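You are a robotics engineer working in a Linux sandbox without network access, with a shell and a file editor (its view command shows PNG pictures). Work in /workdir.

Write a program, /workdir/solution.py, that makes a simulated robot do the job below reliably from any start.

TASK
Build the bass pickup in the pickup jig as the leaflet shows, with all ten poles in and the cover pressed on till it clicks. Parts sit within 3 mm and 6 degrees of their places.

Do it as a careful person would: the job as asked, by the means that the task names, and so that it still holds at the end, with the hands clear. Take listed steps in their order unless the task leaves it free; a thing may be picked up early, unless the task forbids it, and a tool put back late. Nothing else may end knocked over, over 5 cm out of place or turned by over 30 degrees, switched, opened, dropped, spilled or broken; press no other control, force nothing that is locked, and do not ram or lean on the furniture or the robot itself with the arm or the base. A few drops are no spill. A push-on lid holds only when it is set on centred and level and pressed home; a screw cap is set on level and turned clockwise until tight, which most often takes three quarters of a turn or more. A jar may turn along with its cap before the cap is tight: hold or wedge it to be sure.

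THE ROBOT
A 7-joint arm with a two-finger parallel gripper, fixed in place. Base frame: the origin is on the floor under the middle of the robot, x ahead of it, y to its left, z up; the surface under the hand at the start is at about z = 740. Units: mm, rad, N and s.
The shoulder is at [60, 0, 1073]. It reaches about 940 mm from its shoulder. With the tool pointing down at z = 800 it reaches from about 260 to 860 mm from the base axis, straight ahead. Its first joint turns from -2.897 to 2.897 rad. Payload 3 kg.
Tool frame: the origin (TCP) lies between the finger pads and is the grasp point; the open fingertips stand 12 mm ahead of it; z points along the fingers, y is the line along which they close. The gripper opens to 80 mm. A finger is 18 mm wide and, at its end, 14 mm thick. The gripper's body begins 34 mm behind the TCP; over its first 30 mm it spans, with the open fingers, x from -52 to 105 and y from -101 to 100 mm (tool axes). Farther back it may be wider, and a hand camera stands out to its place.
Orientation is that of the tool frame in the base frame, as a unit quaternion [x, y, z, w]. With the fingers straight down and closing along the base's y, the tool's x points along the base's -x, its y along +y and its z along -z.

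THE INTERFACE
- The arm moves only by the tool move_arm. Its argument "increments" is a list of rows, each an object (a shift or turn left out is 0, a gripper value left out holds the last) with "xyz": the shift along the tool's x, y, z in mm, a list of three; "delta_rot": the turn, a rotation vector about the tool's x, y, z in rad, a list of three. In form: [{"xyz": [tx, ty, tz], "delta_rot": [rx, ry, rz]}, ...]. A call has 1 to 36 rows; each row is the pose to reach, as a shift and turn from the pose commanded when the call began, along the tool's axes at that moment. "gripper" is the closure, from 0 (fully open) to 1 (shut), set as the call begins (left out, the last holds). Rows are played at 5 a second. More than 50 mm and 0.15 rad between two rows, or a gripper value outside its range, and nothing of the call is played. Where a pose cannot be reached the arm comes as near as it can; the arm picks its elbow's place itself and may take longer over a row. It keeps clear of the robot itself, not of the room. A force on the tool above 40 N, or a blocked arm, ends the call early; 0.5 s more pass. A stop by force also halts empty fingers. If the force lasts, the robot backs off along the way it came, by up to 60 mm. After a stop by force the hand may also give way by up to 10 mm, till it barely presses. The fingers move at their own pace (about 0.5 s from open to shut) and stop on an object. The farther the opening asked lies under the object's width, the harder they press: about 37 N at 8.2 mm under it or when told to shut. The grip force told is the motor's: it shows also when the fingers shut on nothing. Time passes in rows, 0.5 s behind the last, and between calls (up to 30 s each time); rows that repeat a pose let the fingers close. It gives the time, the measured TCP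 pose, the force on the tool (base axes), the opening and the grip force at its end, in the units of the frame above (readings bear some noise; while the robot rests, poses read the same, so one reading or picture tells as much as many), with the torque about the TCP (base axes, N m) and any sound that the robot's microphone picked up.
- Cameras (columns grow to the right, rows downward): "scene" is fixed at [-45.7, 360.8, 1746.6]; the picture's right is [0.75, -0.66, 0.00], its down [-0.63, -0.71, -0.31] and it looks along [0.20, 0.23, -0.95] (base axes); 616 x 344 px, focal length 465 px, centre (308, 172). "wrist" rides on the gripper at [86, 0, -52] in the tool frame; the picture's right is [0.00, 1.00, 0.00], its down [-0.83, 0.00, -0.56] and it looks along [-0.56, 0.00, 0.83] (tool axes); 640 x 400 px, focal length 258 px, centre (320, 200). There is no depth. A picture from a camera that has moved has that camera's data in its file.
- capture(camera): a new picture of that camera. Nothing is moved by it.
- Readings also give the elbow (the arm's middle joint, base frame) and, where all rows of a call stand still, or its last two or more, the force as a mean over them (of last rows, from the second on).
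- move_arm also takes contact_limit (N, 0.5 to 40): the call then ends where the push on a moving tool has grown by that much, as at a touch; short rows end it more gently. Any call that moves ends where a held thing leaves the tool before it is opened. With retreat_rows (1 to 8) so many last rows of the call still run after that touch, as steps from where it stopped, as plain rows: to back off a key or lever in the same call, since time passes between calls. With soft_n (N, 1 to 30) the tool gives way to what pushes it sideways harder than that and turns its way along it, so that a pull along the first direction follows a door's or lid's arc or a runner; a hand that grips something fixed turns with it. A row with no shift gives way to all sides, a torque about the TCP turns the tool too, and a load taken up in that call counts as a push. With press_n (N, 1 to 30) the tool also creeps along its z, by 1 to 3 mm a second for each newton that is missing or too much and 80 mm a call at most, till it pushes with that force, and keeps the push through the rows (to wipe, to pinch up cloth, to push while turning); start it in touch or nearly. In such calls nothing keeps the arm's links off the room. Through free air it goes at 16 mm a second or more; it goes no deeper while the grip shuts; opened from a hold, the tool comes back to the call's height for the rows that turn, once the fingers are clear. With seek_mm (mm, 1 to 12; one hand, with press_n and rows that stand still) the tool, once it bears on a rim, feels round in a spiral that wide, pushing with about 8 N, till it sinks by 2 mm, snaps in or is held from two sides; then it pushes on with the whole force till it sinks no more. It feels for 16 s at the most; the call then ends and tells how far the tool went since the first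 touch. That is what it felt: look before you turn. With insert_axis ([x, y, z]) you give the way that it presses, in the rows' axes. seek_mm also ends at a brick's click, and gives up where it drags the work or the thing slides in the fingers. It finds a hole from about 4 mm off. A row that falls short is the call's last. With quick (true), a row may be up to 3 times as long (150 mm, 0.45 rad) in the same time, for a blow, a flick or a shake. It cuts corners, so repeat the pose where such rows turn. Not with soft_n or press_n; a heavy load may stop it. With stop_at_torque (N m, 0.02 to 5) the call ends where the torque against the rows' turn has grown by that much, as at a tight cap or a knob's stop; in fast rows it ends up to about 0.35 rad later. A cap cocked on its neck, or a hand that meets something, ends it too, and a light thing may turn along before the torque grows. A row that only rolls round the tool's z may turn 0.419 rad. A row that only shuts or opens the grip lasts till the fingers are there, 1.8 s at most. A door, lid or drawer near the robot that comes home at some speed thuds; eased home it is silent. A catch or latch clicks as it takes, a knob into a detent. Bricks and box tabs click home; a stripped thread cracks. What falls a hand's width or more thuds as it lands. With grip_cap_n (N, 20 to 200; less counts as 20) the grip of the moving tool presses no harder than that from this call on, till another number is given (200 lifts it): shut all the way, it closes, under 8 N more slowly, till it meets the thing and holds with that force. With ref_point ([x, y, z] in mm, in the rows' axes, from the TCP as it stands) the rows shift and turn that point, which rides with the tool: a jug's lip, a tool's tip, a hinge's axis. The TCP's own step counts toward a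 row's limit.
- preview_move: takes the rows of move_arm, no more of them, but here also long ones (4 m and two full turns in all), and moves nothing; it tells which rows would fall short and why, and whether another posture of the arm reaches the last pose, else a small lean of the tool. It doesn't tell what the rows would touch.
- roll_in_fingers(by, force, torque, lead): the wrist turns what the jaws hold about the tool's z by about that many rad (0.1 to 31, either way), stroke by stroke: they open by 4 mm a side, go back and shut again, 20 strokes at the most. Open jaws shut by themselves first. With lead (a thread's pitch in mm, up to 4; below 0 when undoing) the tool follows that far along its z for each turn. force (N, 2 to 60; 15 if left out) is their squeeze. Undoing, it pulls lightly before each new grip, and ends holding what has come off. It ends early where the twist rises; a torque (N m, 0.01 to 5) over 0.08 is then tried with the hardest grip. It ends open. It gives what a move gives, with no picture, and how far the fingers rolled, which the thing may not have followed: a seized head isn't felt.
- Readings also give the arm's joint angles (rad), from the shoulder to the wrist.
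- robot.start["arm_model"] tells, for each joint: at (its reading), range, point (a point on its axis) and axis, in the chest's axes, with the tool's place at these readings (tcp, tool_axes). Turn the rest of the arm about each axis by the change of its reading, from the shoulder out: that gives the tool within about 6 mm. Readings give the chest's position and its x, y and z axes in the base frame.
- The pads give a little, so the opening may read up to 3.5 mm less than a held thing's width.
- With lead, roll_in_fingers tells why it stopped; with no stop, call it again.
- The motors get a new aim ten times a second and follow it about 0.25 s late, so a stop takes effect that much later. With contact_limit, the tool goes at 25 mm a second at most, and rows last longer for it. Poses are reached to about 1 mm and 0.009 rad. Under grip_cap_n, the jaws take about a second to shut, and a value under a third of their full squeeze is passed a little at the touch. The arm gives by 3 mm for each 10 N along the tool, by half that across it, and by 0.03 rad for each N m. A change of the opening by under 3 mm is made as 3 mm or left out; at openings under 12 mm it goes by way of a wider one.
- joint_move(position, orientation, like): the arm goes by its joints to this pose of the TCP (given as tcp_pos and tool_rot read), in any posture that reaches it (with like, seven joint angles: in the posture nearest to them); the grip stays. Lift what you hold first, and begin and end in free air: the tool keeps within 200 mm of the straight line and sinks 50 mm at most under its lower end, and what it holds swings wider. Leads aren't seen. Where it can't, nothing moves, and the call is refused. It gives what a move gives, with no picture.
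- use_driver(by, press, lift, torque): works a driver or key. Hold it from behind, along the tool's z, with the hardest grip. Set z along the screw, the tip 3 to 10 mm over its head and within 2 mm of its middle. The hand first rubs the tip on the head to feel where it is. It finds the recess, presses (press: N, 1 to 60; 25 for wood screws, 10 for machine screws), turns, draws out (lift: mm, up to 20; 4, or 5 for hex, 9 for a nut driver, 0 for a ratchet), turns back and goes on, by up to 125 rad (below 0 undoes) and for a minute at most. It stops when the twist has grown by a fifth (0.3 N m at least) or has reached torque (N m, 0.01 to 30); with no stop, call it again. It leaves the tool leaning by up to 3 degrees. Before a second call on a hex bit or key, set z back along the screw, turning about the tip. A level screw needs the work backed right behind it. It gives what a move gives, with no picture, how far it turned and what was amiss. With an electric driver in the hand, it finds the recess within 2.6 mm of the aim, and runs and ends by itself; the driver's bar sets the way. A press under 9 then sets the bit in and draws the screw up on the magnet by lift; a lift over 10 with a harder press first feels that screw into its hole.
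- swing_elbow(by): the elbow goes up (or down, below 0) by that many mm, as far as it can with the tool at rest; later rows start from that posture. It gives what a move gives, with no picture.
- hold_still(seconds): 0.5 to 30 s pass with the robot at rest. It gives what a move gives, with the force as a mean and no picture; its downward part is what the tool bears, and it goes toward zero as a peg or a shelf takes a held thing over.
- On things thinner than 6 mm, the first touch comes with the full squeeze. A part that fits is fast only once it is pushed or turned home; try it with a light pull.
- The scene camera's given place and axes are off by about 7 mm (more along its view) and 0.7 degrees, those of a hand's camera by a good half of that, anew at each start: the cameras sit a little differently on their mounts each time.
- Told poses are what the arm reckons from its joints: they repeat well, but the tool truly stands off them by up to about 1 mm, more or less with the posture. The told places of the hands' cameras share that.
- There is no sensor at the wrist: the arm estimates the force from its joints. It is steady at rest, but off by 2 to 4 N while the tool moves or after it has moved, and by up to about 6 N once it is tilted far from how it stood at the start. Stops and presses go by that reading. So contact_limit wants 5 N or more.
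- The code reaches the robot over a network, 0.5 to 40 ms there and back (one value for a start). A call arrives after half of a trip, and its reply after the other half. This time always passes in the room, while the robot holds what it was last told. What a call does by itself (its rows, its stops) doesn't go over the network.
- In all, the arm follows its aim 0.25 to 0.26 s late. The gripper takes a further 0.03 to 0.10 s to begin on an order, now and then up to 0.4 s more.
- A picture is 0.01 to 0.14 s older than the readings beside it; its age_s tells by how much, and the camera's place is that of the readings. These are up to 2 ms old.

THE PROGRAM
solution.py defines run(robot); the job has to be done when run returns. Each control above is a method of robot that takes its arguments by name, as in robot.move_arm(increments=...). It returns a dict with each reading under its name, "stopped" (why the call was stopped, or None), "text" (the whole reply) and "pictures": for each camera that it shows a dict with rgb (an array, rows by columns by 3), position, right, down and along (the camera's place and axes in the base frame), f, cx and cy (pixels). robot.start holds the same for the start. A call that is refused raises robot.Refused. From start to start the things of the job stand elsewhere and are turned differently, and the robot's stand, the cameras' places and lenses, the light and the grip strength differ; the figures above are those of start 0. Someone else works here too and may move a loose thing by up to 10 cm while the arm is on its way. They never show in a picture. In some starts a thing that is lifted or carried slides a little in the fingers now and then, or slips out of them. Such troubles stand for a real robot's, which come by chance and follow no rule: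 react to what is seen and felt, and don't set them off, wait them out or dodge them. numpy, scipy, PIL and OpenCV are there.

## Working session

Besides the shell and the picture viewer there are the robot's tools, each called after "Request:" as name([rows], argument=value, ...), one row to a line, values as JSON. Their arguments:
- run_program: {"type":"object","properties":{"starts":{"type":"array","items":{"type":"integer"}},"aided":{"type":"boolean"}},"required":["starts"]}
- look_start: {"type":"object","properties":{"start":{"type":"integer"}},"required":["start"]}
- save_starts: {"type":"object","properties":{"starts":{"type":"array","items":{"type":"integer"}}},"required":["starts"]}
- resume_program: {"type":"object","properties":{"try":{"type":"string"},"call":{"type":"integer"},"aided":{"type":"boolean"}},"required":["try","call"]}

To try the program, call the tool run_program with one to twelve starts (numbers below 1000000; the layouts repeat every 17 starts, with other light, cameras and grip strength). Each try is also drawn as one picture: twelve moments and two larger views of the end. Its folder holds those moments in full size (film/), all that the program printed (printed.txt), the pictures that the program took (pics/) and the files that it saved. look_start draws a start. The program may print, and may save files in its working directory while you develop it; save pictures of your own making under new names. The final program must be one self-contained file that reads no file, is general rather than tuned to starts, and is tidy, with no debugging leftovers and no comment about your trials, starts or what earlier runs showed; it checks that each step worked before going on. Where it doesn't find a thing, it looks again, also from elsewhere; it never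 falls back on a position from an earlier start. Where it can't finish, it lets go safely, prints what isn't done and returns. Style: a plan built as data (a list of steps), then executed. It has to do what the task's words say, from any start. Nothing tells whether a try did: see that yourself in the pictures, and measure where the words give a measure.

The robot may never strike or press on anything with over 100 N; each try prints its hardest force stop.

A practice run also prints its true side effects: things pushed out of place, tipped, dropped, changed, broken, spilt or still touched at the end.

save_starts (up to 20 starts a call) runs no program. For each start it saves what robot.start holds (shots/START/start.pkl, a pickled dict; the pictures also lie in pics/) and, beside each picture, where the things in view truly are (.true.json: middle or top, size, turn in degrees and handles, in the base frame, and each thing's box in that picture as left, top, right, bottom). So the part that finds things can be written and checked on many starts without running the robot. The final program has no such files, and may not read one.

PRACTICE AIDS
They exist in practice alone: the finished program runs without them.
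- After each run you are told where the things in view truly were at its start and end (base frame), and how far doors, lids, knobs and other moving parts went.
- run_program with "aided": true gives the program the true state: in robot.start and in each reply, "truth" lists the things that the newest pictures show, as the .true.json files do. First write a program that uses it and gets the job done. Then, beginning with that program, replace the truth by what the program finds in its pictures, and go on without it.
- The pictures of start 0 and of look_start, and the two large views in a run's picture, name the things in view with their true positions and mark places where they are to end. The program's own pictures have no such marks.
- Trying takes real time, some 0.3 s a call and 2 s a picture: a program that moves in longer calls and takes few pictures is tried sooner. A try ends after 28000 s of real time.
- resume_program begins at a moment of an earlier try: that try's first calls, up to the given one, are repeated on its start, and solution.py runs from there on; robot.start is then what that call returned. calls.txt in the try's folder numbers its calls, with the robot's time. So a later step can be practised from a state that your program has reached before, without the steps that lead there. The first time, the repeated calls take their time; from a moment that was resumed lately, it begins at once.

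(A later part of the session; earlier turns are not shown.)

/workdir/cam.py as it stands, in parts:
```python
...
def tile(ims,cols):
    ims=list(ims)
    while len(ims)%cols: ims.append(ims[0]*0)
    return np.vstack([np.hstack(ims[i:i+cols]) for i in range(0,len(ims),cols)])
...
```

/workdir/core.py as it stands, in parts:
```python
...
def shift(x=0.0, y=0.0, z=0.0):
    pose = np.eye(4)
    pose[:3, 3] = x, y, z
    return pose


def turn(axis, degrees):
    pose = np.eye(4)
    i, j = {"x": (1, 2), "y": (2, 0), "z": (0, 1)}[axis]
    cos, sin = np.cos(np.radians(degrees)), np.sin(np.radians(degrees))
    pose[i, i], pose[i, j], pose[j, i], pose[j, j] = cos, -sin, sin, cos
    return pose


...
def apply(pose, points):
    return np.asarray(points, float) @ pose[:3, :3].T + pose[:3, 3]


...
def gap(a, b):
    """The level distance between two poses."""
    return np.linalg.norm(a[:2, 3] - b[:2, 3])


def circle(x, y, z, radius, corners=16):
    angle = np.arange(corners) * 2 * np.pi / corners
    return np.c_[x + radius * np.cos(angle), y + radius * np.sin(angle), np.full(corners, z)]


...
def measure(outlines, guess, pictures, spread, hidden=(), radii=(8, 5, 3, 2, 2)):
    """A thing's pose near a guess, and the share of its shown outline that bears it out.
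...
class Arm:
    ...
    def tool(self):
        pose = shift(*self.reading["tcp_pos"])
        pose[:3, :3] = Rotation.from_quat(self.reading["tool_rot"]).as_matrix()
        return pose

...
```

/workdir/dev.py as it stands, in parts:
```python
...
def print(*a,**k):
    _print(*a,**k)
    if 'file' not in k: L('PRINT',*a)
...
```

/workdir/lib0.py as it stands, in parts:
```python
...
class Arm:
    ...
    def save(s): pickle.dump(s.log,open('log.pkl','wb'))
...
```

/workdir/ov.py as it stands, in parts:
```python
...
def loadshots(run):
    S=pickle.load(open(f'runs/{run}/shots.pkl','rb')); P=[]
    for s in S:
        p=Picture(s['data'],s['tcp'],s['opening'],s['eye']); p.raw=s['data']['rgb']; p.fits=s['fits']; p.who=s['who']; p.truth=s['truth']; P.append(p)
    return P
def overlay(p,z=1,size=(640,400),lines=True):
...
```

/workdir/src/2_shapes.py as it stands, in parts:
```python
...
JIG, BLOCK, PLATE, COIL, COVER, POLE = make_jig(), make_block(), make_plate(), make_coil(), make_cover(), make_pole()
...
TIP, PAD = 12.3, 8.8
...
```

```bash
cd /workdir && cat src/6_plan.py; cat dev.py build.sh edit.py lg.sh sm.py ov.py
```

```text
# ---------------------------------------------------------------------------- choosing how to hold

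# An option is a tool pose with the fingers' opening there. For a grasp, width is what the fingers
# close on; a makeshift one only serves to move the thing to a better place, and swing is the change
# of pitch that brings a lying pole upright.
Option = namedtuple("Option", "cost pose opening width makeshift swing", defaults=(0, False, 0))
SHALLOW = 3.8


def fingers_at(pose, opening):
    return apply(pose, np.vstack(on_both_fingers(FINGER_POINTS, opening)))


def tips_at(point, yaw, pitch, roll, offset=0.0):
    """The tool pose that puts the point between the fingers' ends, offset mm towards the camera."""
    return hand_pose(point, yaw, pitch, roll) @ shift(-offset, 0, -TIP)


def above(pose, opening, level):
    """The pose, raised if need be so that no fingertip is under a level."""
    return raised(pose, max(0, level - fingers_at(pose, opening)[:, 2].min()))


def part_grasps(thing, depth, level):
    """Grasps across a part, with the fingertips depth mm under its top or, second best, less."""
    width, height = 2 * thing.shape.half[1], thing.shape.height
    leans = product((0, 8, -8, 16, -16, 26, -26), (0, 3, -3, 7, -7, 12, -12, 18, -18))
    for (pitch, roll), flip, along in product(leans, (0, 180), (0, -10, 10, -22, 22, -34, 34)):
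        makeshift = abs(roll) > 3 or abs(along) > 10 or abs(pitch) > (16 if depth > SHALLOW else 0)
        for sink, extra in ((max(depth, 8) if makeshift else depth, 0), (min(SHALLOW, height - 0.9), 1.5)):
            slant = width / 2 * abs(np.sin(np.radians(roll)))
            wanted = thing.pose @ tips_at((along, 0, height - sink - slant), flip, pitch, roll)
            pose = above(wanted, width, level + 0.8)
            if sink + PAD * abs(np.sin(np.radians(pitch))) - (pose - wanted)[2, 3] > 1.5:
                cost = abs(pitch) / 12 + abs(roll) / 3 + abs(along) / 12 + 2 * makeshift + extra
                yield Option(cost, pose, width + 14, width, makeshift)
                yield Option(cost + 0.6, pose, width + 7, width, makeshift)


@cache
def round_grasps():
    """Grasps by the upper end of a pole that stands with its centre at the origin."""
    choices = product(range(0, 360, 6), (0, 8, 16, 24), (0, -3, 3, -5.2, 5.2, -6.5, 6.5), (20, 15))
    return [Option(pitch / 12 + (offset / 4) ** 2 + (opening < 20) * 0.5, tips_at((0, 0, 2.5), yaw, pitch, 0, offset),
                   opening, 2 * POLE_RADIUS, abs(offset) > 6) for yaw, pitch, offset, opening in choices]


def standing_grasps(thing):
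    place = shift(*thing.pose[:3, 3])
    return [option._replace(pose=place @ option.pose) for option in round_grasps()]


def lying_grasps(thing):
    """Grasps of a lying pole: slanted ones that can swing it upright, and plain ones that can only move it."""
    middle, axis = thing.pose[:3, 3], heading(thing.pose[:, 2])
    for flip, roll, opening in product((0, 180), (0, 5, -5, 10, -10), (22, 15)):
        extra = 3 + abs(roll) / 5 + (opening < 20) * 0.5
        for pitch, cost in ((28, 0), (22, 0.5), (16, 1.5), (-45, 0.5), (-38, 1.5)):
            pose = hand_pose((0, 0, 0), axis + flip, pitch, roll)
            corners = apply(pose, [(-PAD, 0, TIP), (PAD, 0, TIP)])
            to_foot = apply(turn("z", axis + flip), [np.sign(pitch), 0, 0])
            pose = shift(*(middle + to_foot * (POLE_LENGTH / 2 - 2.5 - (corners @ to_foot).max()))) @ pose
            yield Option(cost + extra, low_on(pose, thing), opening, 2 * POLE_RADIUS, True, -90 * np.sign(pitch))
        for pitch, offset in product((0, 12, 24), (0, -4, 4)):
            cost = 6 + extra + pitch / 12 + abs(offset) / 4
            across, lengthwise = (low_on(tips_at(middle, axis + flip + more, pitch, roll, offset), thing) for more in (0, 90))
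            yield Option(cost, across, opening, 2 * POLE_RADIUS, True)
            yield Option(cost + 1, lengthwise, opening + 11, POLE_LENGTH, True)


def low_on(pose, pole):
    """The pose at the height where the fingertips just clear what a pole lies on."""
    return raised(pose, pole.pose[2, 3] - POLE_RADIUS + 0.8 - fingers_at(pose, 12)[:, 2].min())


def tightness(bench, option, without=()):
    """A cost for coming near things with the hand; infinite if it would touch."""
    hand = apply(option.pose, HAND_POINTS)
    fingers = bench.clearance(fingers_at(option.pose, option.opening), without)
    if fingers < 0.7:
        return np.inf
    body = min(bench.clearance(hand), 2 * (hand[:, 2].min() - bench.level))
    return max(3 / fingers - 0.4, 0) + max(12 / body - 0.6, 0) if body > 6 else np.inf


def ranked(options, further_cost):
    """The options that can be had, the cheapest first; further costs are reckoned only as needed."""
    queue = [(option.cost, index, False, option) for index, option in enumerate(options)]
    heapq.heapify(queue)
    while queue:
        cost, index, complete, option = heapq.heappop(queue)
        if complete:
            yield option._replace(cost=cost)
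        elif (effort := strain(option.pose)) < 1 and (more := further_cost(option)) < np.inf:
            heapq.heappush(queue, (cost + 2 * effort + more, index, True, option))




# ======== development wrapper (not part of the final program)
import pickle, time, traceback, sys
np.set_printoptions(precision=2, suppress=True, linewidth=170)
LOG=open('log.txt','w'); SHOTS=[]; STATE={'clock':0}
def L(*a): print(f"[{STATE['clock']:6.1f}]",*a,file=LOG,flush=True)
def desc(T):
    lean,yaw=lean_and_yaw(T)
    return f"{T[:3,3].round(1)} yaw{yaw:.0f} p{-np.degrees(np.arcsin(T[2,0])):.1f} r{np.degrees(np.arcsin(T[2,1])):.1f}"
def wrapm(cls,name,after):
    f=getattr(cls,name)
    def g(self,*a,**k):
        r=f(self,*a,**k)
        try: after(self,r,*a,**k)
        except Exception as e: L('logger',name,repr(e))
        return r
    setattr(cls,name,g)
_measure=measure
def measure(outlines,guess,pictures,spread,*a,**k):
    pose,share=_measure(outlines,guess,pictures,spread,*a,**k)
    who=sys._getframe(1).f_code.co_name
    if who in('<listcomp>','<lambda>'): who=sys._getframe(2).f_code.co_name
    if len(pictures)==1 and who!='stands_proud':
        d=inv(pictures[0].tool)[:3,:3]@(pose[:3,3]-guess[:3,3]); r=Rotation.from_matrix((inv(guess)@pose)[:3,:3]).as_rotvec(True)
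        L(f"   {who} pic{getattr(pictures[0],'n',-1)} share {share:.2f} d(tool) {d} rot {r.round(1)} at {pose[:3,3].round(1)}")
    for p in pictures:
        if hasattr(p,'n'): SHOTS[p.n]['fits'].append((who,[(o.points,o.solid) for o in outlines],pose,share))
    return pose,share
def _look(self):
    r=self.robot.capture(camera="wrist"); data=r["pictures"]["wrist"]
    p=Picture(data,self.reading["tcp_pos"],self.opening,self.eye); p.n=len(SHOTS)
    SHOTS.append(dict(data=data,tcp=self.reading["tcp_pos"],opening=self.opening,eye=self.eye,truth=r.get('truth'),fits=[],who=sys._getframe(1).f_code.co_name))
    return p
Arm.look=_look
_play=Arm.play
def play(self,poses,**o):
    try: return _play(self,poses,**o)
    finally:
        r=self.reading; STATE['clock']=r['clock']; STATE['calls']=STATE.get('calls',0)+1
        STATE.setdefault('J',[]).append((r['clock'],*r['joint angles'],*r['tcp_pos']))
        extra=[l for l in r['text'].split('\n') if any(k in l for k in('heard','first touch','out of reach'))]
        who=sys._getframe(1).f_code.co_name
        if r['stopped'] or extra or who in('press_cover','grip','feel_in','press_pole','arrive'):
            L(f"   {who}: {desc(self.tool)} w{self.opening:.1f} F{np.array(r['ft_force'])} {(r['stopped'] or '')[:60]} {extra}")
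Arm.play=play
wrapm(Arm,'lower',lambda s,r,t,*a:L(f"   lower -> short {r:.1f} miss(tool) {(inv(t)@s.tool)[:3,3]} at {desc(s.tool)} Fz {s.reading['ft_force'][2]}"))
wrapm(Job,'choose',lambda s,r,o,c,what:L(f"  choose {what}: cost {r.cost:.1f} {desc(r.pose)} open {r.opening:.0f} makeshift {r.makeshift} swing {r.swing} strain {strain(r.pose):.1f}"))
wrapm(Job,'survey',lambda s,r,*a:L('  survey',[(t.shape.name[:5]+'L'*bool(lying(t.pose)),*t.pose[:3,3].round().astype(int).tolist()) for t in s.bench.loose]))
wrapm(Job,'calibrate_camera',lambda s,r:L('  eye',(s.arm.eye@inv(NOMINAL_EYE))[:3,3],'jig',s.stack[:3,3],s.bench.back))
wrapm(Job,'line_up',lambda s,r,seat:L(f"  lined up {desc(r[0])} drop {r[1]} grip {s.grip[:3,3]}"))
wrapm(Job,'count_poles',lambda s,r,p:L('  poles',''.join('x' if q in s.bench.built else '.' for q in POLE_SEATS)))
wrapm(Job,'stands_proud',lambda s,r,q,p:r and L('  PROUD',q.x,q.y,'pic',p.n))
def _fs(s,r,p):
    tr=SHOTS[p.n]['truth']; now=apply(p.tool@s.grip,[0,0,0 if s.held.shape is POLE else s.held.shape.height/2]); t=''
    if tr:
        ms=[np.array(x['centre'],float) for x in tr if 'centre' in x]; m=min(ms,key=lambda q:np.linalg.norm(q-now)); t=f'truth-est (tool) {p.tool[:3,:3].T@(m-now)}'
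    L('   follow_slide grip',s.grip[:3,3],t)
wrapm(Job,'follow_slide',_fs)
wrapm(Arm,'untwist',lambda s,r,p:L('  UNTWIST',np.array(s.reading['joint angles']),s.reading['text'][:100].replace('\n',' ')))
_carry=carry_out
def carry_out(job,step):
    L('STEP',step.what,np.array(job.arm.reading['joint angles']).round(1)); STATE['job']=job; return _carry(job,step)
_print=print
def print(*a,**k):
    _print(*a,**k)
    if 'file' not in k: L('PRINT',*a)
_run=run
def run(robot):
    t=time.process_time()
    try: _run(robot)
    except Exception: L(traceback.format_exc()); raise
    finally:
        L('cpu',time.process_time()-t,'pictures',len(SHOTS),'calls',STATE.get('calls'))
        np.save('joints.npy',np.array(STATE.get('J',[])))
        pickle.dump(SHOTS,open('shots.pkl','wb'))
#!/bin/bash
# build.sh [extra files]: core.py = the program, solution.py = program + extras
cd /workdir; cat src/[0-9]_*.py > core.py; cat core.py "$@" > solution.py
def sub(p,pairs):
    s=open(p).read()
    for a,b in pairs:
        assert s.count(a)==1,(p,a,s.count(a))
        s=s.replace(a,b)
    open(p,'w').write(s)
def cut(p,a,b,new):
    s=open(p).read(); i=s.index(a); j=s.index(b,i) if b else len(s); open(p,'w').write(s[:i]+new+s[j:])
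#!/bin/bash
# lg.sh RUN FROM_REGEX NLINES [EXCLUDE]
sed -n "/$2/,\$p" runs/$1/log.txt | grep -v "${4:-zzzz}" | sed 's/miss(tool)//; s/d(tool)//; s/makeshift False swing 0//; s/  */ /g; s/rot \[-\?0\. -\?0\. -\?0\. \?\]//; s/stopped in row [0-9]*: //; s/the force on the tool changed by as much/touch/; s/\[ /[/g; s/strain 0.0//' | cut -c1-${W:-170} | head -$3
"""sm.py NNN: summary of the runs"""
import sys,glob,re,pickle,numpy as np
for d in sorted(glob.glob(f'runs/{sys.argv[1]}_*')):
    t=open(d+'/log.txt').read(); n=lambda k:len(re.findall(k,t))
    print(d[5:],'seeks',n('feel_in:'),'arrive',n('arrive:'),'proud',n('PROUD'),'untwist',n('UNTWIST'),'makeshift',n('makeshift True'),'limit',n('passed its limit'),'reach',n('out of reach'),'snap',n('snap'),t.strip().split('\n')[-1][:60])
"""ov.py RUN n[:zoom] ... : overlays of the last fits on pictures"""
import sys,pickle
from core import *
from cam import tile,save
def loadshots(run):
    S=pickle.load(open(f'runs/{run}/shots.pkl','rb')); P=[]
    for s in S:
        p=Picture(s['data'],s['tcp'],s['opening'],s['eye']); p.raw=s['data']['rgb']; p.fits=s['fits']; p.who=s['who']; p.truth=s['truth']; P.append(p)
    return P
def overlay(p,z=1,size=(640,400),lines=True):
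    im=cv2.resize(p.raw,None,fx=z,fy=z,interpolation=cv2.INTER_CUBIC); best={}
    for f in p.fits:
        if f[0] not in best or f[3]>best[f[0]][3]+.02: best[f[0]]=f
    c=np.array([320,200])*z
    for k,(who,outs,pose,share) in enumerate(best.values()):
        allp=[]
        for pts,solid in outs:
            px=(p.project(apply(pose,pts))+.5)*z-.5; allp.append(px)
            q=(np.clip(px,-9000,9000)*16).round().astype(np.int32)
            if lines: cv2.polylines(im,[cv2.convexHull(q) if solid else q],True,[(255,0,0),(0,0,255),(0,200,0)][k%3],1,cv2.LINE_AA,4)
        if k==0: c=np.vstack(allp).mean(0)
    x0=int(np.clip(c[0]-size[0]/2,0,im.shape[1]-size[0])); y0=int(np.clip(c[1]-size[1]/2,0,im.shape[0]-size[1]))
    return im[y0:y0+size[1],x0:x0+size[0]][::-1,::-1]
if __name__=='__main__':
    ims=[]
    for a in sys.argv[1:]:
        if '_' in a: P=loadshots(a); continue
        n,z=(a.rstrip('n').split(':')+['1'])[:2]; ims.append(overlay(P[int(n)],float(z),lines=not a.endswith('n')))
    save('a',tile(ims,min(3,len(ims)) if len(ims)!=4 else 2))
```

```bash
cd /workdir && cat src/7_job.py
```

```text
# ---------------------------------------------------------------------------- the job

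# A seat is a part's place in the jig's frame.
Seat = namedtuple("Seat", "shape x y z")

PLATE_SEAT = Seat(PLATE, 0, 0, 16)
COIL_SEATS = [Seat(COIL, 0, y, 19) for y in (ROW, -ROW)]
POLE_SEATS = [Seat(POLE, x, y, 29) for y in (ROW, -ROW) for x in HOLES]
COVER_SEAT = Seat(COVER, 0, 0, 19.5)
BENCH_Z, HOVER = 740, 45


class Job:
    def __init__(self, robot):
        self.robot, self.arm = robot, Arm(robot)
        self.bench = self.stack = self.held = self.grip = self.sight = None
        self.surveyed, self.setbacks = False, 0
        self.random = np.random.default_rng(1)

    # ---- getting about

    def room(self, pose, opening):
        points = [fingers_at(pose, opening), apply(pose, HAND_POINTS)]
        if self.held:
            line = np.linspace(-1, 1, 9)
            body = self.held.shape.body
            points.append(apply(pose @ self.grip, np.vstack([body * [along, 1, 1] for along in line])))
        points = np.vstack(points)
        return min(self.bench.clearance(points), points[:, 2].min() - self.bench.level)

    def travel(self, target, opening=None):
        """Goes to a pose, at the least height at which the hand and its load clear everything."""
        if self.arm.twisted and not self.held:
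            self.arm.go(raised(self.arm.aim, max(self.bench.level + 170 - self.arm.aim[2, 3], 0)))
            self.arm.untwist(hand_pose(apply(self.bench.jig.pose, [0, -20, 200]), self.bench.back))
        start, widest = self.arm.aim, max(self.arm.opening, opening or 0)
        for height in min(start[2, 3], target[2, 3]) + np.arange(0, 300, 10):
            up, over = (raised(pose, max(0, height - pose[2, 3])) for pose in (start, target))
            if all(self.room(pose, widest) > 9 for pose in path(up, over, 12, 6)):
                break
        if opening is not None and up[2, 3] > start[2, 3]:
            self.arm.go(up)
        self.arm.go(up, over, target, stride=28 if self.held else 40, opening=opening)

    def view(self, point, yaw, pitch, distance, opening=80):
        self.travel(viewpoint(point, yaw, pitch, distance), opening)
        return self.arm.look()

    def choose(self, options, further_cost, what):
        """The cheapest option that the arm reaches; after setbacks, chance brings in other ones."""
        def cost(option):
            turning = abs(lean_and_yaw(option.pose)[1] - lean_and_yaw(self.arm.aim)[1])
            return further_cost(option) + turning / 400 + self.random.uniform(0, min(self.setbacks, 3) / 2)

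        for option in islice(ranked(options, cost), 12):
            if self.arm.can_reach(raised(option.pose, HOVER), option.pose):
                return option
        raise Trouble(f"found no way to {what}")

    # ---- finding things

    def find_jig(self):
        scene = Picture(self.robot.capture(camera="scene")["pictures"]["scene"])
        hints = [pose for _, pose in match(JIG, [scene], Grid(shift(300, 200, BENCH_Z), 600, 700, 3))]
        hints += [turn("z", angle) @ shift(620, 0, BENCH_Z) for angle in (45, 80, 10, -25, 115, -60)]
        for point in [hint[:3, 3] for hint in hints if 350 < gap(hint, np.eye(4)) < 850]:
            self.arm.go(viewpoint(point, bearing(point), -15, 400), opening=80)
            picture = self.arm.look()
            for _, guess in match(JIG, [picture], Grid(shift(*point), 330, 330, 2), 2):
                pose, share = measure(JIG.outlines, guess, [picture], (10, 10, 5, 1, 1, 5))
                if share > 0.6:
                    facing_away = abs(wrap(heading(pose[:, 1]) - bearing(pose[:3, 3]))) < 90
                    self.bench = Bench(levelled(pose) @ turn("z", 0 if facing_away else 180))
                    return
        raise Trouble("the jig is nowhere to be seen")

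    def calibrate_camera(self):
        top, back = apply(self.bench.jig.pose, [0, 0, 16]), self.bench.back
        views = ((-75, 0), (0, -25), (0, 15), (90, -25), (90, 0), (170, 0))
        pictures = [self.view(top, back + yaw, pitch, 165) for yaw, pitch in views]
        self.arm.eye, self.stack = calibrate(pictures, self.bench.jig.pose)
        self.bench = Bench(self.stack)

    def survey(self, *earlier):
        """Looks over the bench, and farther out while anything is missing; after setbacks from other sides."""
        near = [(-220, -135), (0, -135), (220, -135), (220, 110), (0, 110), (-220, 110)]
        far = [(-330, -20), (-260, -290), (0, -270), (260, -290), (380, -120), (380, 110), (110, 0), (-110, 0)]
        pictures, scatter = list(earlier), 25 * (self.setbacks > 1)
        for spots, half_sides in ((near, (440, 320)), (far, (520, 420))):
            for spot in spots:
                u, v, yaw = self.random.uniform(-scatter, scatter, 3)
                pictures.append(self.view(apply(self.bench.jig.pose @ shift(u, v), [*spot, 0]), self.bench.back + yaw, -15, 250))
            self.bench.survey(pictures, *half_sides)
            if not any(self.bench.missing(shape) for shape in (PLATE, COIL, COVER, POLE)):
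                break
        self.surveyed = True

    def seat_pose(self, seat):
        return (self.bench.jig.pose if seat is PLATE_SEAT else self.stack) @ shift(seat.x, seat.y, seat.z)

    def look_again(self, thing, picture):
        """A loose thing's pose in a near picture."""
        if thing.shape is not POLE:
            pose, share = measure(thing.shape.outlines, thing.pose, [picture], (4, 4, 2, 2, 2, 4), radii=(14, 9, 6, 4, 3, 2, 2))
            pose = levelled(pose) if tilt(pose) < 3 else pose
        else:
            foot = thing.pose[2, 3] - (POLE_RADIUS if lying(thing.pose) else POLE_LENGTH / 2)
            grid = Grid(shift(*thing.pose[:2, 3], foot), 22, 22, 0.5)
            spots = [spot for score, spot in spot_poles([picture], grid, 0, self.bench.wood, self.bench.things)
                     if score > 0.3 and lying(spot) == lying(thing.pose) and gap(spot, thing.pose) < 8]
            if not spots:
                self.bench.no_poles.append(thing.pose)
                raise Trouble("the pole is not where it was")
            if lying(thing.pose):
                pose, share = measure(POLE.outlines[1:], spots[0], [picture], (0, 1, 1, 6, 0, 0), radii=(3, 2, 2))
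                pose, share = pose @ turn("x", 180 * (pose[:3, 2] @ thing.pose[:3, 2] < 0)), 1
            else:
                pose, share = measure(POLE.outlines[:1], spots[0], [picture], (1, 1, 0, 0, 0, 0), radii=(3, 2, 2))
        if share < 0.55:
            raise Trouble(f"the {thing.shape.name} is not where it was")
        return pose

    def sight_in_hand(self, picture, guess):
        """The held part's pose in the tool frame as a picture shows it; the guess if it shows too little."""
        shape, tries = self.held.shape, [(picture.tool @ guess, 0.55)]
        if shape is POLE:
            starts, spread, radii = [shift(z=-slide) for slide in (0, 2, 4, 6)], (0.3, 0.3, 2, 1, 1, 0), (4, 3, 2, 2)
        else:
            starts = [shift(z=-slide) @ turn("y", pivot) for slide in (0, 3) for pivot in (0, -7, 7)]
            spread, radii = (3, 0.7, 3, 3, 5, 1), (16, 10, 6, 4, 3, 3)
        for start in starts:
            tries.append(measure(shape.outlines, picture.tool @ guess @ start, [picture], spread, radii=radii))
            if tries[1][1] > 0.7:
                break
        return inv(picture.tool) @ max(tries, key=lambda item: item[1])[0]

    def follow_slide(self, picture):
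        """Corrects the grip by as much as the held part has moved in the picture since it was taken."""
        sight = self.sight_in_hand(picture, self.sight)
        if displacement(self.held.shape, self.sight, sight) > 1.2:
            self.grip, self.sight = sight @ inv(self.sight) @ self.grip, sight

    def look_at_holes(self, picture, row):
        """Measures the coil in a row; the stack has a little play in the jig."""
        outlines = [line for x, line in zip(HOLES, COIL.outlines) if Seat(POLE, x, row, 29) not in self.bench.built]
        hidden = [apply(thing.pose, prism(circle(0, 0, 10, POLE_RADIUS), 5))
                  for thing in self.bench.built.values() if thing.shape is POLE]
        if self.held:
            hidden.append(apply(picture.tool @ self.grip, self.held.shape.body))
        offset = shift(0, row, 19)
        pose, share = measure(outlines + COIL.outlines[5:], self.stack @ offset, [picture], (1, 1, 0, 0, 0, 1), hidden, (5, 3, 2, 2))
        if share < 0.45:
            raise Trouble("can't make out the coil's holes")
        self.restack(pose @ inv(offset))

    def restack(self, stack):
        for thing in self.bench.built.values():
            thing.pose = stack @ inv(self.stack) @ thing.pose
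        self.stack = stack

    def hole_is_empty(self, seat, picture):
        """An empty hole is far darker than the coil around it."""
        rings = [apply(self.seat_pose(seat), circle(0, 0, z, radius)) for z, radius in ((6.5, 1.8), (5, 8))]
        hole, around = (np.median(picture.sample(picture.rgb, picture.project(ring)[None]).mean(axis=2)) for ring in rings)
        return hole < 0.33 * around

    def stands_proud(self, seat, picture):
        """Whether the pole in a seat seems to stick out farther than it should."""
        stubs = [Outline(prism(circle(0, 0, POLE_LENGTH / 2 + excess, POLE_RADIUS, 24), 5), True, None) for excess in (0, 3, 6, 9)]
        shares = [measure([stub], self.seat_pose(seat), [picture], (1, 1, 0, 0, 0, 0), radii=(4, 3, 2, 2))[1] for stub in stubs]
        return shares[0] < max(shares) - 0.1

    def look_at_stack(self):
        return self.view(apply(self.stack, [0, 0, 30]), self.bench.back, 5, 135)

    def confirm_part(self, seat, picture):
        """Takes a part as built if the picture shows it in its seat."""
        wanted = self.seat_pose(seat)
        pose, share = measure(seat.shape.outlines, wanted, [picture], (2, 2, 3, 2, 2, 2))
        error = inv(wanted) @ pose
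        if share < 0.6 or np.abs(apply(error, seat.shape.body) - seat.shape.body).max() > 3.5:
            return False
        pose, _ = measure(seat.shape.outlines, wanted, [picture], (2, 2, 0, 0, 0, 2))
        self.restack(pose @ shift(-seat.x, -seat.y, -seat.z))
        self.bench.built[seat] = Thing(seat.shape, pose)
        return True

    def count_poles(self, picture):
        for seat in POLE_SEATS:
            if self.hole_is_empty(seat, picture):
                self.bench.built.pop(seat, None)
            else:
                self.bench.built[seat] = Thing(POLE, self.seat_pose(seat))

    # ---- taking and putting down

    def grasps(self, thing, depth):
        if thing.shape is not POLE:
            return part_grasps(thing, depth, self.bench.level)
        return lying_grasps(thing) if lying(thing.pose) else standing_grasps(thing)

    def depth(self, seat):
        """How far the fingers reach down a part; beside a coil that is in, there is no room for them."""
        if seat.shape is COIL and any(other in self.bench.built for other in COIL_SEATS):
            return SHALLOW
        return {PLATE: 4.8, POLE: 7.5}.get(seat.shape, 10)

    def easiest(self, seat):
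        """The loose part for a seat that is in the way there, or else the easiest to take."""
        def cost(thing):
            best = next(ranked(self.grasps(thing, self.depth(seat)), lambda option: tightness(self.bench, option, [thing])), None)
            return best.cost if best else np.inf

        things, costs = sorted(self.bench.parts(seat.shape), key=lambda thing: gap(thing.pose, self.stack)), []
        if not things:
            raise Trouble(f"no loose {seat.shape.name} is to be seen")
        for thing in things:
            costs.append(cost(thing))
            if costs[-1] < 1 or gap(thing.pose, self.stack) < 55:
                break
        return things[int(np.argmin(costs))]

    def pick(self, thing, depth):
        """Takes a thing up, after a last look from just above it; gives the grasp."""
        for _ in range(3):
            grasp = self.choose(self.grasps(thing, depth), lambda option: tightness(self.bench, option, [thing]),
                                f"take the {thing.shape.name}")
            self.travel(raised(grasp.pose, HOVER), grasp.opening)
            before, thing.pose = thing.pose, self.look_again(thing, self.arm.look())
            if displacement(thing.shape, before, thing.pose) < 5:
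                break
        target = above(thing.pose @ inv(before) @ grasp.pose, grasp.width, self.bench.level + 0.8)
        if self.arm.lower(target, 12) > 1.5:
            raise Trouble(f"something is in the fingers' way at the {thing.shape.name}")
        self.arm.grip(grasp.width)
        self.bench.loose.remove(thing)
        self.held, self.grip = thing, inv(target) @ thing.pose
        self.grip[::2, 3] = (inv(self.arm.tool) @ thing.pose)[::2, 3]
        if not grasp.makeshift:
            self.sight = self.sight_in_hand(self.arm.look(), self.grip)
        self.arm.go(raised(self.arm.aim, 25), stride=10)
        return grasp

    def fetch(self, seat):
        """Ends with a part for the seat in the hand, held such that it can be fitted."""
        thing = self.easiest(seat)
        for _ in range(4):
            grasp = self.pick(thing, self.depth(seat))
            if not grasp.makeshift:
                return
            if grasp.swing:
                self.stand_up(grasp.swing)
            else:
                self.set_aside()
        raise Trouble(f"can't get a good hold of the {thing.shape.name}")

    def put_down(self, option, pose):
        """Lowers the held thing till it rests, and lets go."""
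        self.travel(raised(option.pose, 25))
        self.arm.lower(raised(option.pose, -1.5), 8)
        self.arm.release(option.opening)
        self.held.pose = pose
        self.bench.loose.append(self.held)
        self.held = None
        self.arm.go(raised(self.arm.aim, 30), stride=10)

    def set_aside(self):
        """Puts the held thing on a free, handy piece of the bench."""
        shape, opening, now = self.held.shape, self.arm.opening + 12, self.arm.aim @ self.grip
        if shape is not POLE:
            resting = levelled(now)
        else:
            resting = shift(*now[:3, 3]) @ turn("z", heading(now[:, 2])) @ turn("y", 90) if lying(now) else shift(*now[:3, 3])
        height = resting[2, 3] - apply(resting, shape.body)[:, 2].min()
        axis, options = heading(resting[:, 2 if lying(resting) else 0]), []
        for u, v, flip in product(range(-260, 261, 20), range(-220, 121, 20), (-90, 90)):
            spot = apply(self.bench.jig.pose, [u, v, height])
            move = shift(*spot) @ turn("z", bearing(spot) + flip - axis) @ shift(*-now[:3, 3])
            cost = gap(move @ now, now) / 150 + abs(gap(move @ now, shift(*SHOULDER)) - 560) / 150
            options.append(Option(cost, above(move @ self.arm.aim, opening, self.bench.level + 0.8), opening))

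        def crowding(option):
            around = apply(shift(*(option.pose @ self.grip)[:2, 3], self.bench.level + 5),
                           np.vstack([circle(0, 0, 0, radius, 24) for radius in (0, 20, 40, 55, 70)]))
            return tightness(self.bench, option) + 100 / max(self.bench.clearance(around), 1e-3) - 100 / 30

        option = self.choose(options, crowding, f"put the {shape.name} down")
        move = option.pose @ inv(self.arm.aim)
        pose = move @ resting
        pose[2, 3] = self.bench.level + height
        self.put_down(option, pose)

    def stand_up(self, swing):
        """Swings the held pole upright and stands it near an edge of the jig or the block.

        There the slanted hand has room below it. What lean is left, the pole loses by itself.
        """
        foot = self.arm.aim[:3, :3] @ [np.sign(swing), 0, 0]
        grip = self.grip @ turn("x", 180 * ((self.arm.aim @ self.grip)[:3, 2] @ foot > 0))
        grip = grip @ turn("z", heading(grip[1, :2]) - 90)
        spots = [apply(self.bench.jig.pose, [x, y, 16]) for x, y in product((-76, 76), (-18, 0, 18))]
        spots += [apply(self.bench.jig.pose, [x, -42, 16]) for x in (-15, 15)]
        spots += [apply(block.pose, [x, y, 18]) for block in self.bench.parts(BLOCK)
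                  for x, y in [(-76, 0), (76, 0), *product((-48, -16, 16, 48), (-36, 36))]]
        options = []
        for spot, yaw, lean in product(spots, range(0, 360, 15), (0, 5, 10, 14)):
            leaning = [shift(*spot) @ turn("z", yaw) @ turn("y", side * lean) @ shift(z=POLE_LENGTH / 2 + lean / 12) @ inv(grip)
                       for side in (-1, 1)]
            pose = min(leaning, key=lambda pose: pose[2, 2])
            outward = pose[:2, 2] @ (spot - SHOULDER)[:2] / np.linalg.norm((spot - SHOULDER)[:2])
            options.append(Option((lean / 8) ** 2 + 4 * max(abs(outward + 0.1) - 0.3, 0) + gap(pose, self.arm.aim) / 400, pose, 22))
        option = self.choose(options, lambda option: tightness(self.bench, option), "stand the pole up")
        bottom = apply(option.pose @ grip, [0, 0, -POLE_LENGTH / 2])
        self.put_down(option, shift(*min(spots, key=lambda spot: np.linalg.norm(spot - bottom))) @ shift(z=POLE_LENGTH / 2))

    # ---- fitting

    def line_up(self, seat):
        """Brings the held part over its seat and lines it up by sight.

        Gives the tool pose that would seat it, and how far above that the fingers have to stay.
        """
        opening, hover = self.arm.opening + 7, 29 if seat.shape is POLE else 30

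        def seating(angle):
            return self.seat_pose(seat) @ turn("z", angle) @ inv(self.grip)

        def drop(pose):
            lifts = np.arange(0, 25, 0.5)
            return next((lift for lift in lifts if self.bench.clearance(fingers_at(raised(pose, lift), opening)) > 0.5), np.inf)

        def cost(option):
            return drop(option.pose) / 8 + tightness(self.bench, option._replace(pose=raised(option.pose, min(drop(option.pose), 25) + 8)))

        options = [Option(0, seating(angle), opening) for angle in range(0, 360, 10 if seat.shape is POLE else 180)]
        tool = self.choose(options, cost, f"fit the {seat.shape.name}").pose
        angle = heading((inv(self.seat_pose(seat)) @ tool @ self.grip)[:, 0])
        for _ in range(4):
            self.travel(raised(tool, hover))
            picture = self.arm.look()
            self.follow_slide(picture)
            if seat.shape is POLE:
                self.look_at_holes(picture, seat.y)
                if not self.hole_is_empty(seat, picture):
                    raise Trouble("the hole is not free")
            before, tool = tool, seating(angle)
            if displacement(seat.shape, before @ self.grip, tool @ self.grip) < 2.5:
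                return tool, drop(tool)
        raise Trouble(f"the {seat.shape.name} doesn't keep still in the fingers")

    def let_go(self):
        self.arm.release(self.arm.opening + 7.5)
        self.held = None
        self.arm.go(raised(self.arm.aim, 36), stride=10)

    def fit_part(self, seat):
        if seat in self.bench.built:
            return
        self.fetch(seat)
        for _ in range(3):
            tool, drop = self.line_up(seat)
            if drop > 8:
                raise Trouble(f"held like this, the {seat.shape.name} can't be set low enough")
            short = self.arm.lower(raised(tool, drop - 2), 20 if seat is COVER_SEAT else 10) - 2
            if 2 < short < 8 or (short < 8 and self.depth(seat) == SHALLOW):
                self.arm.feel_in(3)
                short = self.arm.tool[2, 3] - tool[2, 3] - drop
            if short < 2:
                break
            self.arm.go(raised(self.arm.aim, 15), stride=10)
        else:
            raise Trouble(f"the {seat.shape.name} doesn't go into its place")
        self.let_go()
        if not self.confirm_part(seat, self.look_at_stack()):
            raise Trouble(f"the {seat.shape.name} doesn't sit right")

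    def fit_pole(self, seat):
        if seat in self.bench.built:
            return
        self.fetch(seat)
        for _ in range(3):
            tool, drop = self.line_up(seat)
            drop = min(drop, 11)
            self.arm.lower(raised(tool, drop), 19 - drop)
            touch = self.arm.tool[2, 3]
            if touch - tool[2, 3] < 12:
                break
            if touch - tool[2, 3] > 18:
                raise Trouble("something lies over the hole")
            self.arm.feel_in(3)
            if touch - self.arm.tool[2, 3] > 2.5:
                break
            self.arm.go(raised(self.arm.aim, 15), stride=10)
        else:
            raise Trouble("the pole doesn't go into its hole")
        self.let_go()
        picture = self.arm.look()
        if self.hole_is_empty(seat, picture):
            raise Trouble("the pole is not in its hole")
        self.bench.built[seat] = Thing(POLE, self.seat_pose(seat))
        if self.stands_proud(seat, picture):
            self.press_pole(seat)

    def press_pole(self, seat):
        pose = tips_at(apply(self.seat_pose(seat), [0, 0, POLE_LENGTH / 2]), lean_and_yaw(self.arm.aim)[1], 0, 0)
        self.travel(raised(pose, 20), 0)
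        self.arm.lower(raised(pose, -1), 10)
        self.arm.play([self.arm.aim] * 4, press_n=20)
        self.arm.go(raised(self.arm.aim, 36), stride=10)

    def check_poles(self):
        """Makes sure that all ten poles are in and down before the cover hides the coils."""
        picture = self.look_at_stack()
        self.look_at_holes(picture, ROW)
        self.count_poles(picture)
        for seat in POLE_SEATS:
            if seat not in self.bench.built:
                self.fit_pole(seat)
                return self.check_poles()
            if self.stands_proud(seat, picture):
                self.press_pole(seat)

    def press_cover(self):
        """Presses on both long rims of the cover, a little harder each time, till it clicks."""
        top = apply(self.seat_pose(COVER_SEAT), [0, 0, COVER.height])
        options = [Option(0, tips_at(top, heading(self.stack[:, 0]) + flip, 0, 0), 38) for flip in (0, 180)]
        pose = self.choose(options, lambda option: 0, "press the cover").pose
        self.travel(raised(pose, 20), 38)
        self.arm.lower(raised(pose, -1), 8)
        while not self.arm.clicked and self.arm.aim[2, 3] > pose[2, 3] - 18:
            if self.arm.play([raised(self.arm.aim, -0.5), raised(self.arm.aim, -1.0)]):
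                break
        self.arm.go(raised(pose, 30), stride=8)
        if not self.arm.clicked:
            raise Trouble("the cover didn't click")

    def clear_hand(self):
        if not self.confirm_part(COVER_SEAT, self.look_at_stack()):
            raise Trouble("the cover doesn't sit right")
        self.arm.go(raised(self.arm.aim, 80))

    # ---- after a setback

    def free_hand(self):
        """Gets the hand up and empty, without dropping anything."""
        if not self.arm.held_width:
            self.held = None
            self.arm.release(max(self.arm.opening + 6, 16))
        if self.bench and self.arm.tool[2, 3] < self.bench.level + 90:
            self.arm.go(raised(self.arm.aim, 35), stride=10)
        if self.held:
            self.set_aside()

    def take_stock(self):
        """Sees afresh what is in the jig and what lies about."""
        built, picture = self.bench.built, self.look_at_stack()
        if not self.confirm_part(COVER_SEAT, picture):
            built.pop(COVER_SEAT, None)
            if all(seat in built for seat in COIL_SEATS):
                self.count_poles(picture)
            elif PLATE_SEAT in built:
                for seat in COIL_SEATS:
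                    if not self.confirm_part(seat, picture):
                        built.pop(seat, None)
            else:
                self.confirm_part(PLATE_SEAT, picture)
        self.survey(picture)


Step = namedtuple("Step", "what action arguments", defaults=[()])

PLAN = [
    Step("find the jig", Job.find_jig),
    Step("calibrate the wrist camera", Job.calibrate_camera),
    Step("find the parts", Job.survey),
    Step("lay the baseplate in the jig", Job.fit_part, [PLATE_SEAT]),
    *[Step(f"set coil {number} on its pins", Job.fit_part, [seat]) for number, seat in enumerate(COIL_SEATS, 1)],
    *[Step(f"put in pole {number}", Job.fit_pole, [seat]) for number, seat in enumerate(POLE_SEATS, 1)],
    Step("check the poles", Job.check_poles),
    Step("set the cover on", Job.fit_part, [COVER_SEAT]),
    Step("press the cover till it clicks", Job.press_cover),
    Step("check the cover and clear the hand", Job.clear_hand),
]
ATTEMPTS = 8


def carry_out(job, step):
    """Tries a step, taking stock after each setback; tells whether it worked."""
    for job.setbacks in range(ATTEMPTS):
        try:
            if job.setbacks:
                job.free_hand()
                if job.surveyed:
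                    job.take_stock()
            step.action(job, *step.arguments)
            return True
        except (Trouble, job.robot.Refused) as trouble:
            print(f"{step.what}: {trouble}")
    return False


def run(robot):
    job = Job(robot)
    for index, step in enumerate(PLAN):
        if not carry_out(job, step):
            with suppress(Trouble, robot.Refused):
                job.free_hand()
            print("Not done:", "; ".join(rest.what for rest in PLAN[index:]))
            return
    print("The pickup is built and its cover has clicked.")
```

```bash
cd /workdir && ls runs | tail -20; cat cam.py | head -40; cat data.py; ls runs/016_start4; ls shots | head -30
```

```text
010_start4
010_start5
010_start7
011_start11
011_start3
012_start3
013_start1
013_start3
014_start1
014_start3
015_start0
015_start1
015_start11
015_start14
015_start4
015_start5
016_start0
016_start11
016_start14
016_start4
import pickle,numpy as np,cv2
from scipy.spatial.transform import Rotation as Rot
def load(run):
    L=pickle.load(open(f'runs/{run}/log.pkl','rb'))
    return [dict(r['pictures']['wrist'],tag=r['tag'],state=r['state']) for r in L if 'tag' in r and 'wrist' in r['pictures']]
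def tile(ims,cols):
    ims=list(ims)
    while len(ims)%cols: ims.append(ims[0]*0)
    return np.vstack([np.hstack(ims[i:i+cols]) for i in range(0,len(ims),cols)])
def save(n,a): cv2.imwrite(f'tmp/{n}.png',np.ascontiguousarray(a[...,::-1]) if a.ndim==3 else a)
import pickle,glob
from core import *
from cam import tile,save
RUNS={int(p.split('start')[1].split('/')[0]):p for p in sorted(glob.glob('runs/0[01][0-9]_start*/data.pkl'))}
import os
CAL=pickle.load(open("tmp/cal0.pkl","rb"))
def load(s):
    eye=CAL[s][0]
    d=pickle.load(open(RUNS[s],'rb'))
    pics=[]
    for e in d['log']:
        p=Picture(e['data'],e['tcp'],e['opening'],eye); p.tag=e['tag']; p.raw=e['data']['rgb']; pics.append(p)
    return pics,CAL[s][1],d["truth"]
calls.txt
film
film.png
joints.npy
log.txt
pics
printed.txt
shots.pkl
solution.py
0
1
10
11
12
13
14
15
16
2
3
4
5
6
7
8
9
```

```bash
cd /workdir && python - <<'E'
from ov import *
P=loadshots('016_start4')
for i,p in enumerate(P):
    if i>=66 and i<100: print(i,p.who,p.tool[:3,3].round(0),round(p.opening))
print([ (t.get('name'),t.keys()) for t in P[74].truth][:3])
for t in P[74].truth: print(t)
save('a',tile([overlay(P[i],1,lines=False) for i in (3,9,74,84)],2))
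E
```

```text
66 pick [437. 568. 810.] 20
67 pick [437. 569. 765.] 8
68 line_up [151. 593. 812.] 8
69 fit_pole [151. 594. 823.] 16
70 pick [422. 703. 809.] 20
71 pick [423. 704. 765.] 8
72 line_up [169. 593. 813.] 8
73 fit_pole [169. 594. 826.] 16
74 pick [383. 628. 800.] 22
75 view [151. 622. 838.] 80
76 view [-71. 483. 911.] 80
77 view [150. 481. 910.] 80
78 view [369. 480. 911.] 80
79 view [372. 695. 910.] 80
80 view [151. 726. 910.] 80
81 view [-69. 713. 911.] 80
82 pick [383. 626. 800.] 14
83 view [150. 622. 838.] 80
84 view [-52. 472. 911.] 80
85 view [166. 504. 910.] 80
86 view [375. 482. 910.] 80
87 view [381. 677. 910.] 80
88 view [148. 734. 910.] 80
89 view [-59. 737. 911.] 80
90 pick [428. 580. 800.] 22
91 view [150. 622. 838.] 80
92 view [-54. 471. 911.] 80
93 view [141. 469. 911.] 80
94 view [371. 465. 910.] 80
95 view [380. 703. 907.] 80
96 view [145. 722. 911.] 80
97 view [-63. 723. 911.] 80
98 pick [429. 581. 800.] 21
99 view [151. 622. 838.] 80
[('green baseplate', dict_keys(['name', 'centre', 'size', 'yaw', 'tilt', 'foot_top_z'])), ('wound bass coil', dict_keys(['name', 'centre', 'size', 'yaw', 'tilt', 'foot_top_z'])), ('wound bass coil', dict_keys(['name', 'centre', 'size', 'yaw', 'tilt', 'foot_top_z']))]
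{'name': 'green baseplate', 'centre': [150.0, 605.0, 760.0], 'size': [104.0, 50.0, 8.0], 'yaw': 0.0, 'tilt': 0, 'foot_top_z': [756.0, 764.0]}
{'name': 'wound bass coil', 'centre': [150.0, 617.0, 766.0], 'size': [98.0, 22.0, 15.0], 'yaw': 180.0, 'tilt': 0, 'foot_top_z': [759.0, 774.0]}
{'name': 'wound bass coil', 'centre': [149.0, 594.0, 766.0], 'size': [98.0, 22.0, 15.0], 'yaw': 0.0, 'tilt': 0, 'foot_top_z': [759.0, 774.0]}
{'name': 'pole piece', 'centre': [388.0, 628.0, 745.0], 'size': [10.0, 10.0, 20.0], 'yaw': 108.0, 'tilt': 90, 'foot_top_z': [738.0, 751.0]}
{'name': 'black bass cover', 'centre': [200.0, 699.0, 749.0], 'size': [104.0, 50.0, 17.0], 'yaw': -22.0, 'tilt': 0, 'foot_top_z': [740.0, 757.0]}
{'name': 'drilled pole block', 'centre': [320.0, 614.0, 749.0], 'size': [90.0, 170.0, 18.0], 'yaw': 0.0, 'tilt': 0, 'foot_top_z': [740.0, 758.0]}
{'name': 'control pot', 'centre': [492.0, 626.0, 757.0], 'size': [24.0, 34.0, 34.0], 'yaw': -35.0, 'tilt': 0, 'foot_top_z': [740.0, 773.0]}
{'name': 'control pot', 'centre': [554.0, 692.0, 757.0], 'size': [24.0, 34.0, 34.0], 'yaw': 60.0, 'tilt': 0, 'foot_top_z': [740.0, 773.0]}
{'name': 'control pot', 'centre': [557.0, 560.0, 757.0], 'size': [24.0, 34.0, 34.0], 'yaw': 20.0, 'tilt': 0, 'foot_top_z': [740.0, 773.0]}
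{'name': 'bass pickup leaflet', 'centre': [221.0, 898.0, 873.0], 'size': [420.0, 193.0, 265.0], 'yaw': -6.0, 'tilt': 0, 'foot_top_z': [740.0, 1005.0]}
{'name': 'baseplate rest', 'centre': [68.0, 720.0, 747.0], 'size': [82.0, 68.0, 14.0], 'yaw': 1.0, 'tilt': 0, 'foot_top_z': [740.0, 754.0]}
{'name': 'control plate', 'centre': [720.0, 720.0, 755.0], 'size': [166.0, 34.0, 2.0], 'yaw': 0.0, 'tilt': 0, 'foot_top_z': [754.0, 756.0]}
{'name': 'plate rest', 'centre': [720.0, 720.0, 747.0], 'size': [122.0, 56.0, 14.0], 'yaw': 0.0, 'tilt': 0, 'foot_top_z': [740.0, 754.0]}
{'name': 'control plate leaflet', 'centre': [720.0, 919.0, 873.0], 'size': [420.0, 193.0, 265.0], 'yaw': 0.0, 'tilt': 0, 'foot_top_z': [740.0, 1005.0]}
```

View /workdir/tmp/a.png

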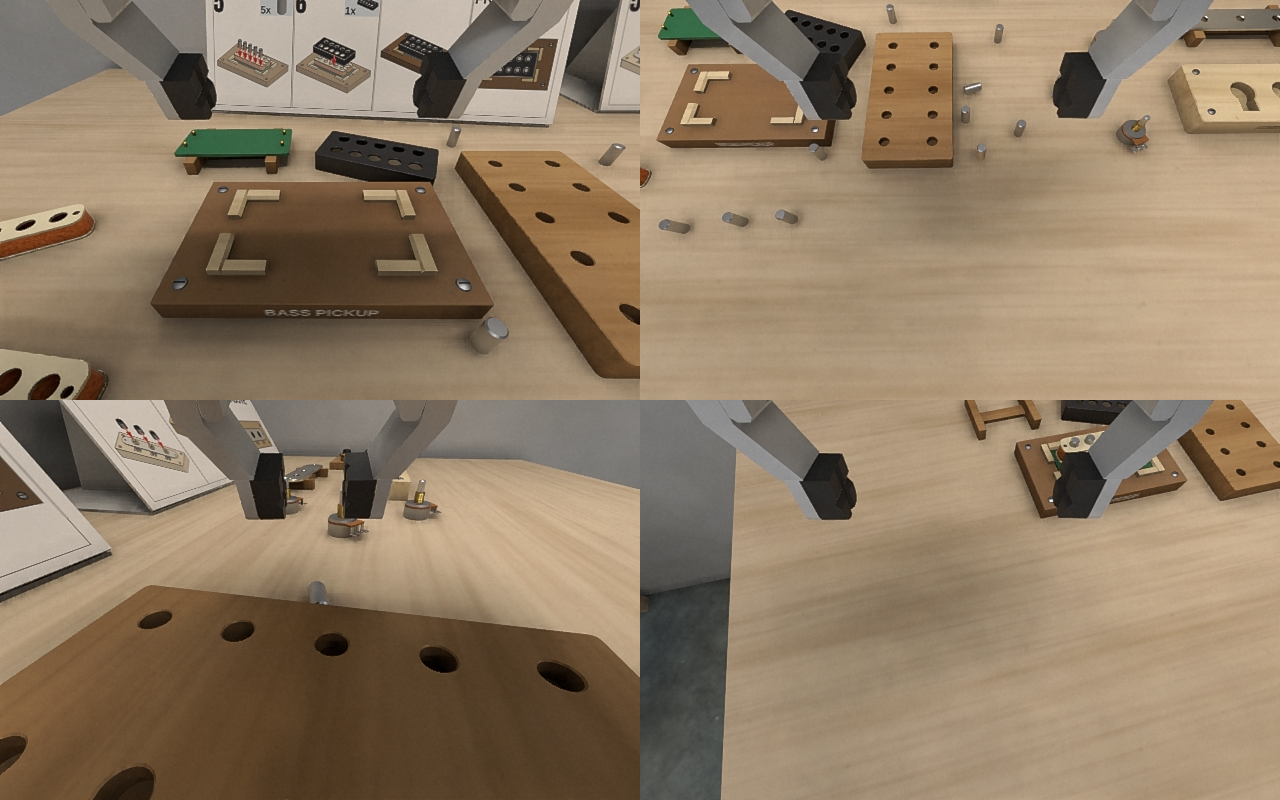

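```bash
cd /workdir && cat > t_again.py <<'E'
from ov import *
import glob,os
rng=np.random.default_rng(0)
def again(pose,p,outs,hidden=()):
    starts=[shift(*xy[:2])@pose for xy in [(0,0),*circle(0,0,0,2.5,6)]]
    T=[measure(outs,s,[p],(2,2,0,0,0,0),hidden,radii=(5,3,2,2)) for s in starts]
    return max(T,key=lambda t:t[1])
pos=[];neg=[]
for d in sorted(glob.glob('runs/01[56]_*')):
    P=loadshots(d[5:])
    for i,p in enumerate(P):
        if p.who!='pick' or not p.truth or not 13<p.opening<23: continue
        tip=apply(p.tool,[0,0,TIP])
        ps=[t for t in p.truth if t['name']=='pole piece']
        if not ps: continue
        t=min(ps,key=lambda t:np.linalg.norm(np.array(t['centre'][:2])-tip[:2]))
        if t['tilt']>20 or np.linalg.norm(np.array(t['centre'][:2])-tip[:2])>10: continue
        f=[x for x in p.fits if x[0]=='look_again']
        z=f[0][2][2,3] if f else t['centre'][2]-.5
        g=shift(*t['centre'][:2],z)
        r=[]
        for k in range(3):
            a,s=again(shift(*rng.normal(0,1.3,2))@g,p,POLE.outlines)
            b,s2=measure(POLE.outlines[:1],a,[p],(1,1,0,0,0,0),radii=(3,2,2))
            r.append((s,s2,gap(b,f[0][2]) if f else gap(b,g)))
        pos+=r
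        if min(x[0] for x in r)<.7 or max(x[2] for x in r)>.3 or not f: print(d,i,np.round(r,2).tolist(),bool(f))
        for k in range(3):
            an=rng.uniform(0,360); q=turn('z',an)[:2,0]*rng.uniform(9,25)
            a,s=again(shift(*q)@g,p,POLE.outlines)
            b,s2=measure(POLE.outlines[:1],a,[p],(1,1,0,0,0,0),radii=(3,2,2))
            if min(np.linalg.norm(np.array(t['centre'][:2])-b[:2,3]) for t in ps)>2: neg.append((s,s2))
pos=np.array(pos);neg=np.array(neg);print(len(pos),np.percentile(pos,[0,5,50,95,100],axis=0).round(2));print(len(neg),np.percentile(neg,[50,90,95,99,100],axis=0).round(2))
E
python t_again.py; grep -c "slipped" runs/01[3-6]*/log.txt; grep -h "slipped" runs/01[3-6]*/log.txt | cut -c1-60
```

```text
runs/016_start0 25 [[0.68, 0.7, 0.07], [0.67, 0.7, 0.1], [0.67, 0.7, 0.09]] True
runs/016_start0 57 [[0.7, 1.0, 0.53], [0.67, 0.95, 0.46], [0.67, 0.95, 0.44]] True
runs/016_start11 65 [[0.96, 0.75, 0.76], [0.98, 0.75, 0.77], [0.95, 0.75, 0.77]] True
runs/016_start14 29 [[0.75, 0.75, 1.49], [0.77, 0.7, 1.5], [0.75, 0.7, 1.49]] False
runs/016_start14 37 [[0.75, 0.55, 1.93], [0.75, 0.6, 1.92], [0.75, 0.55, 1.94]] False
runs/016_start4 50 [[0.96, 0.9, 0.35], [0.96, 0.9, 0.37], [0.96, 0.9, 0.37]] True
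114 [[0.67 0.55 0.01]
 [0.7  0.7  0.02]
 [0.92 1.   0.07]
 [0.98 1.   1.02]
 [1.   1.   1.94]]
114 [[0.11 0.  ]
 [0.26 0.03]
 [0.32 0.15]
 [0.42 0.21]
 [0.44 0.5 ]]
runs/013_start1/log.txt:0
runs/013_start3/log.txt:0
runs/014_start1/log.txt:1
runs/014_start3/log.txt:1
runs/015_start0/log.txt:0
runs/015_start1/log.txt:0
runs/015_start11/log.txt:0
runs/015_start14/log.txt:0
runs/015_start4/log.txt:0
runs/015_start5/log.txt:0
runs/016_start0/log.txt:0
runs/016_start11/log.txt:2
runs/016_start14/log.txt:0
runs/016_start4/log.txt:0
[  70.8] PRINT lay the baseplate in the jig: the part slippe
[  94.4] PRINT set coil 1 on its pins: the part slipped out 
[ 128.7] PRINT set coil 2 on its pins: the part slipped out 
[ 211.6] PRINT set coil 2 on its pins: the part slipped out 
```

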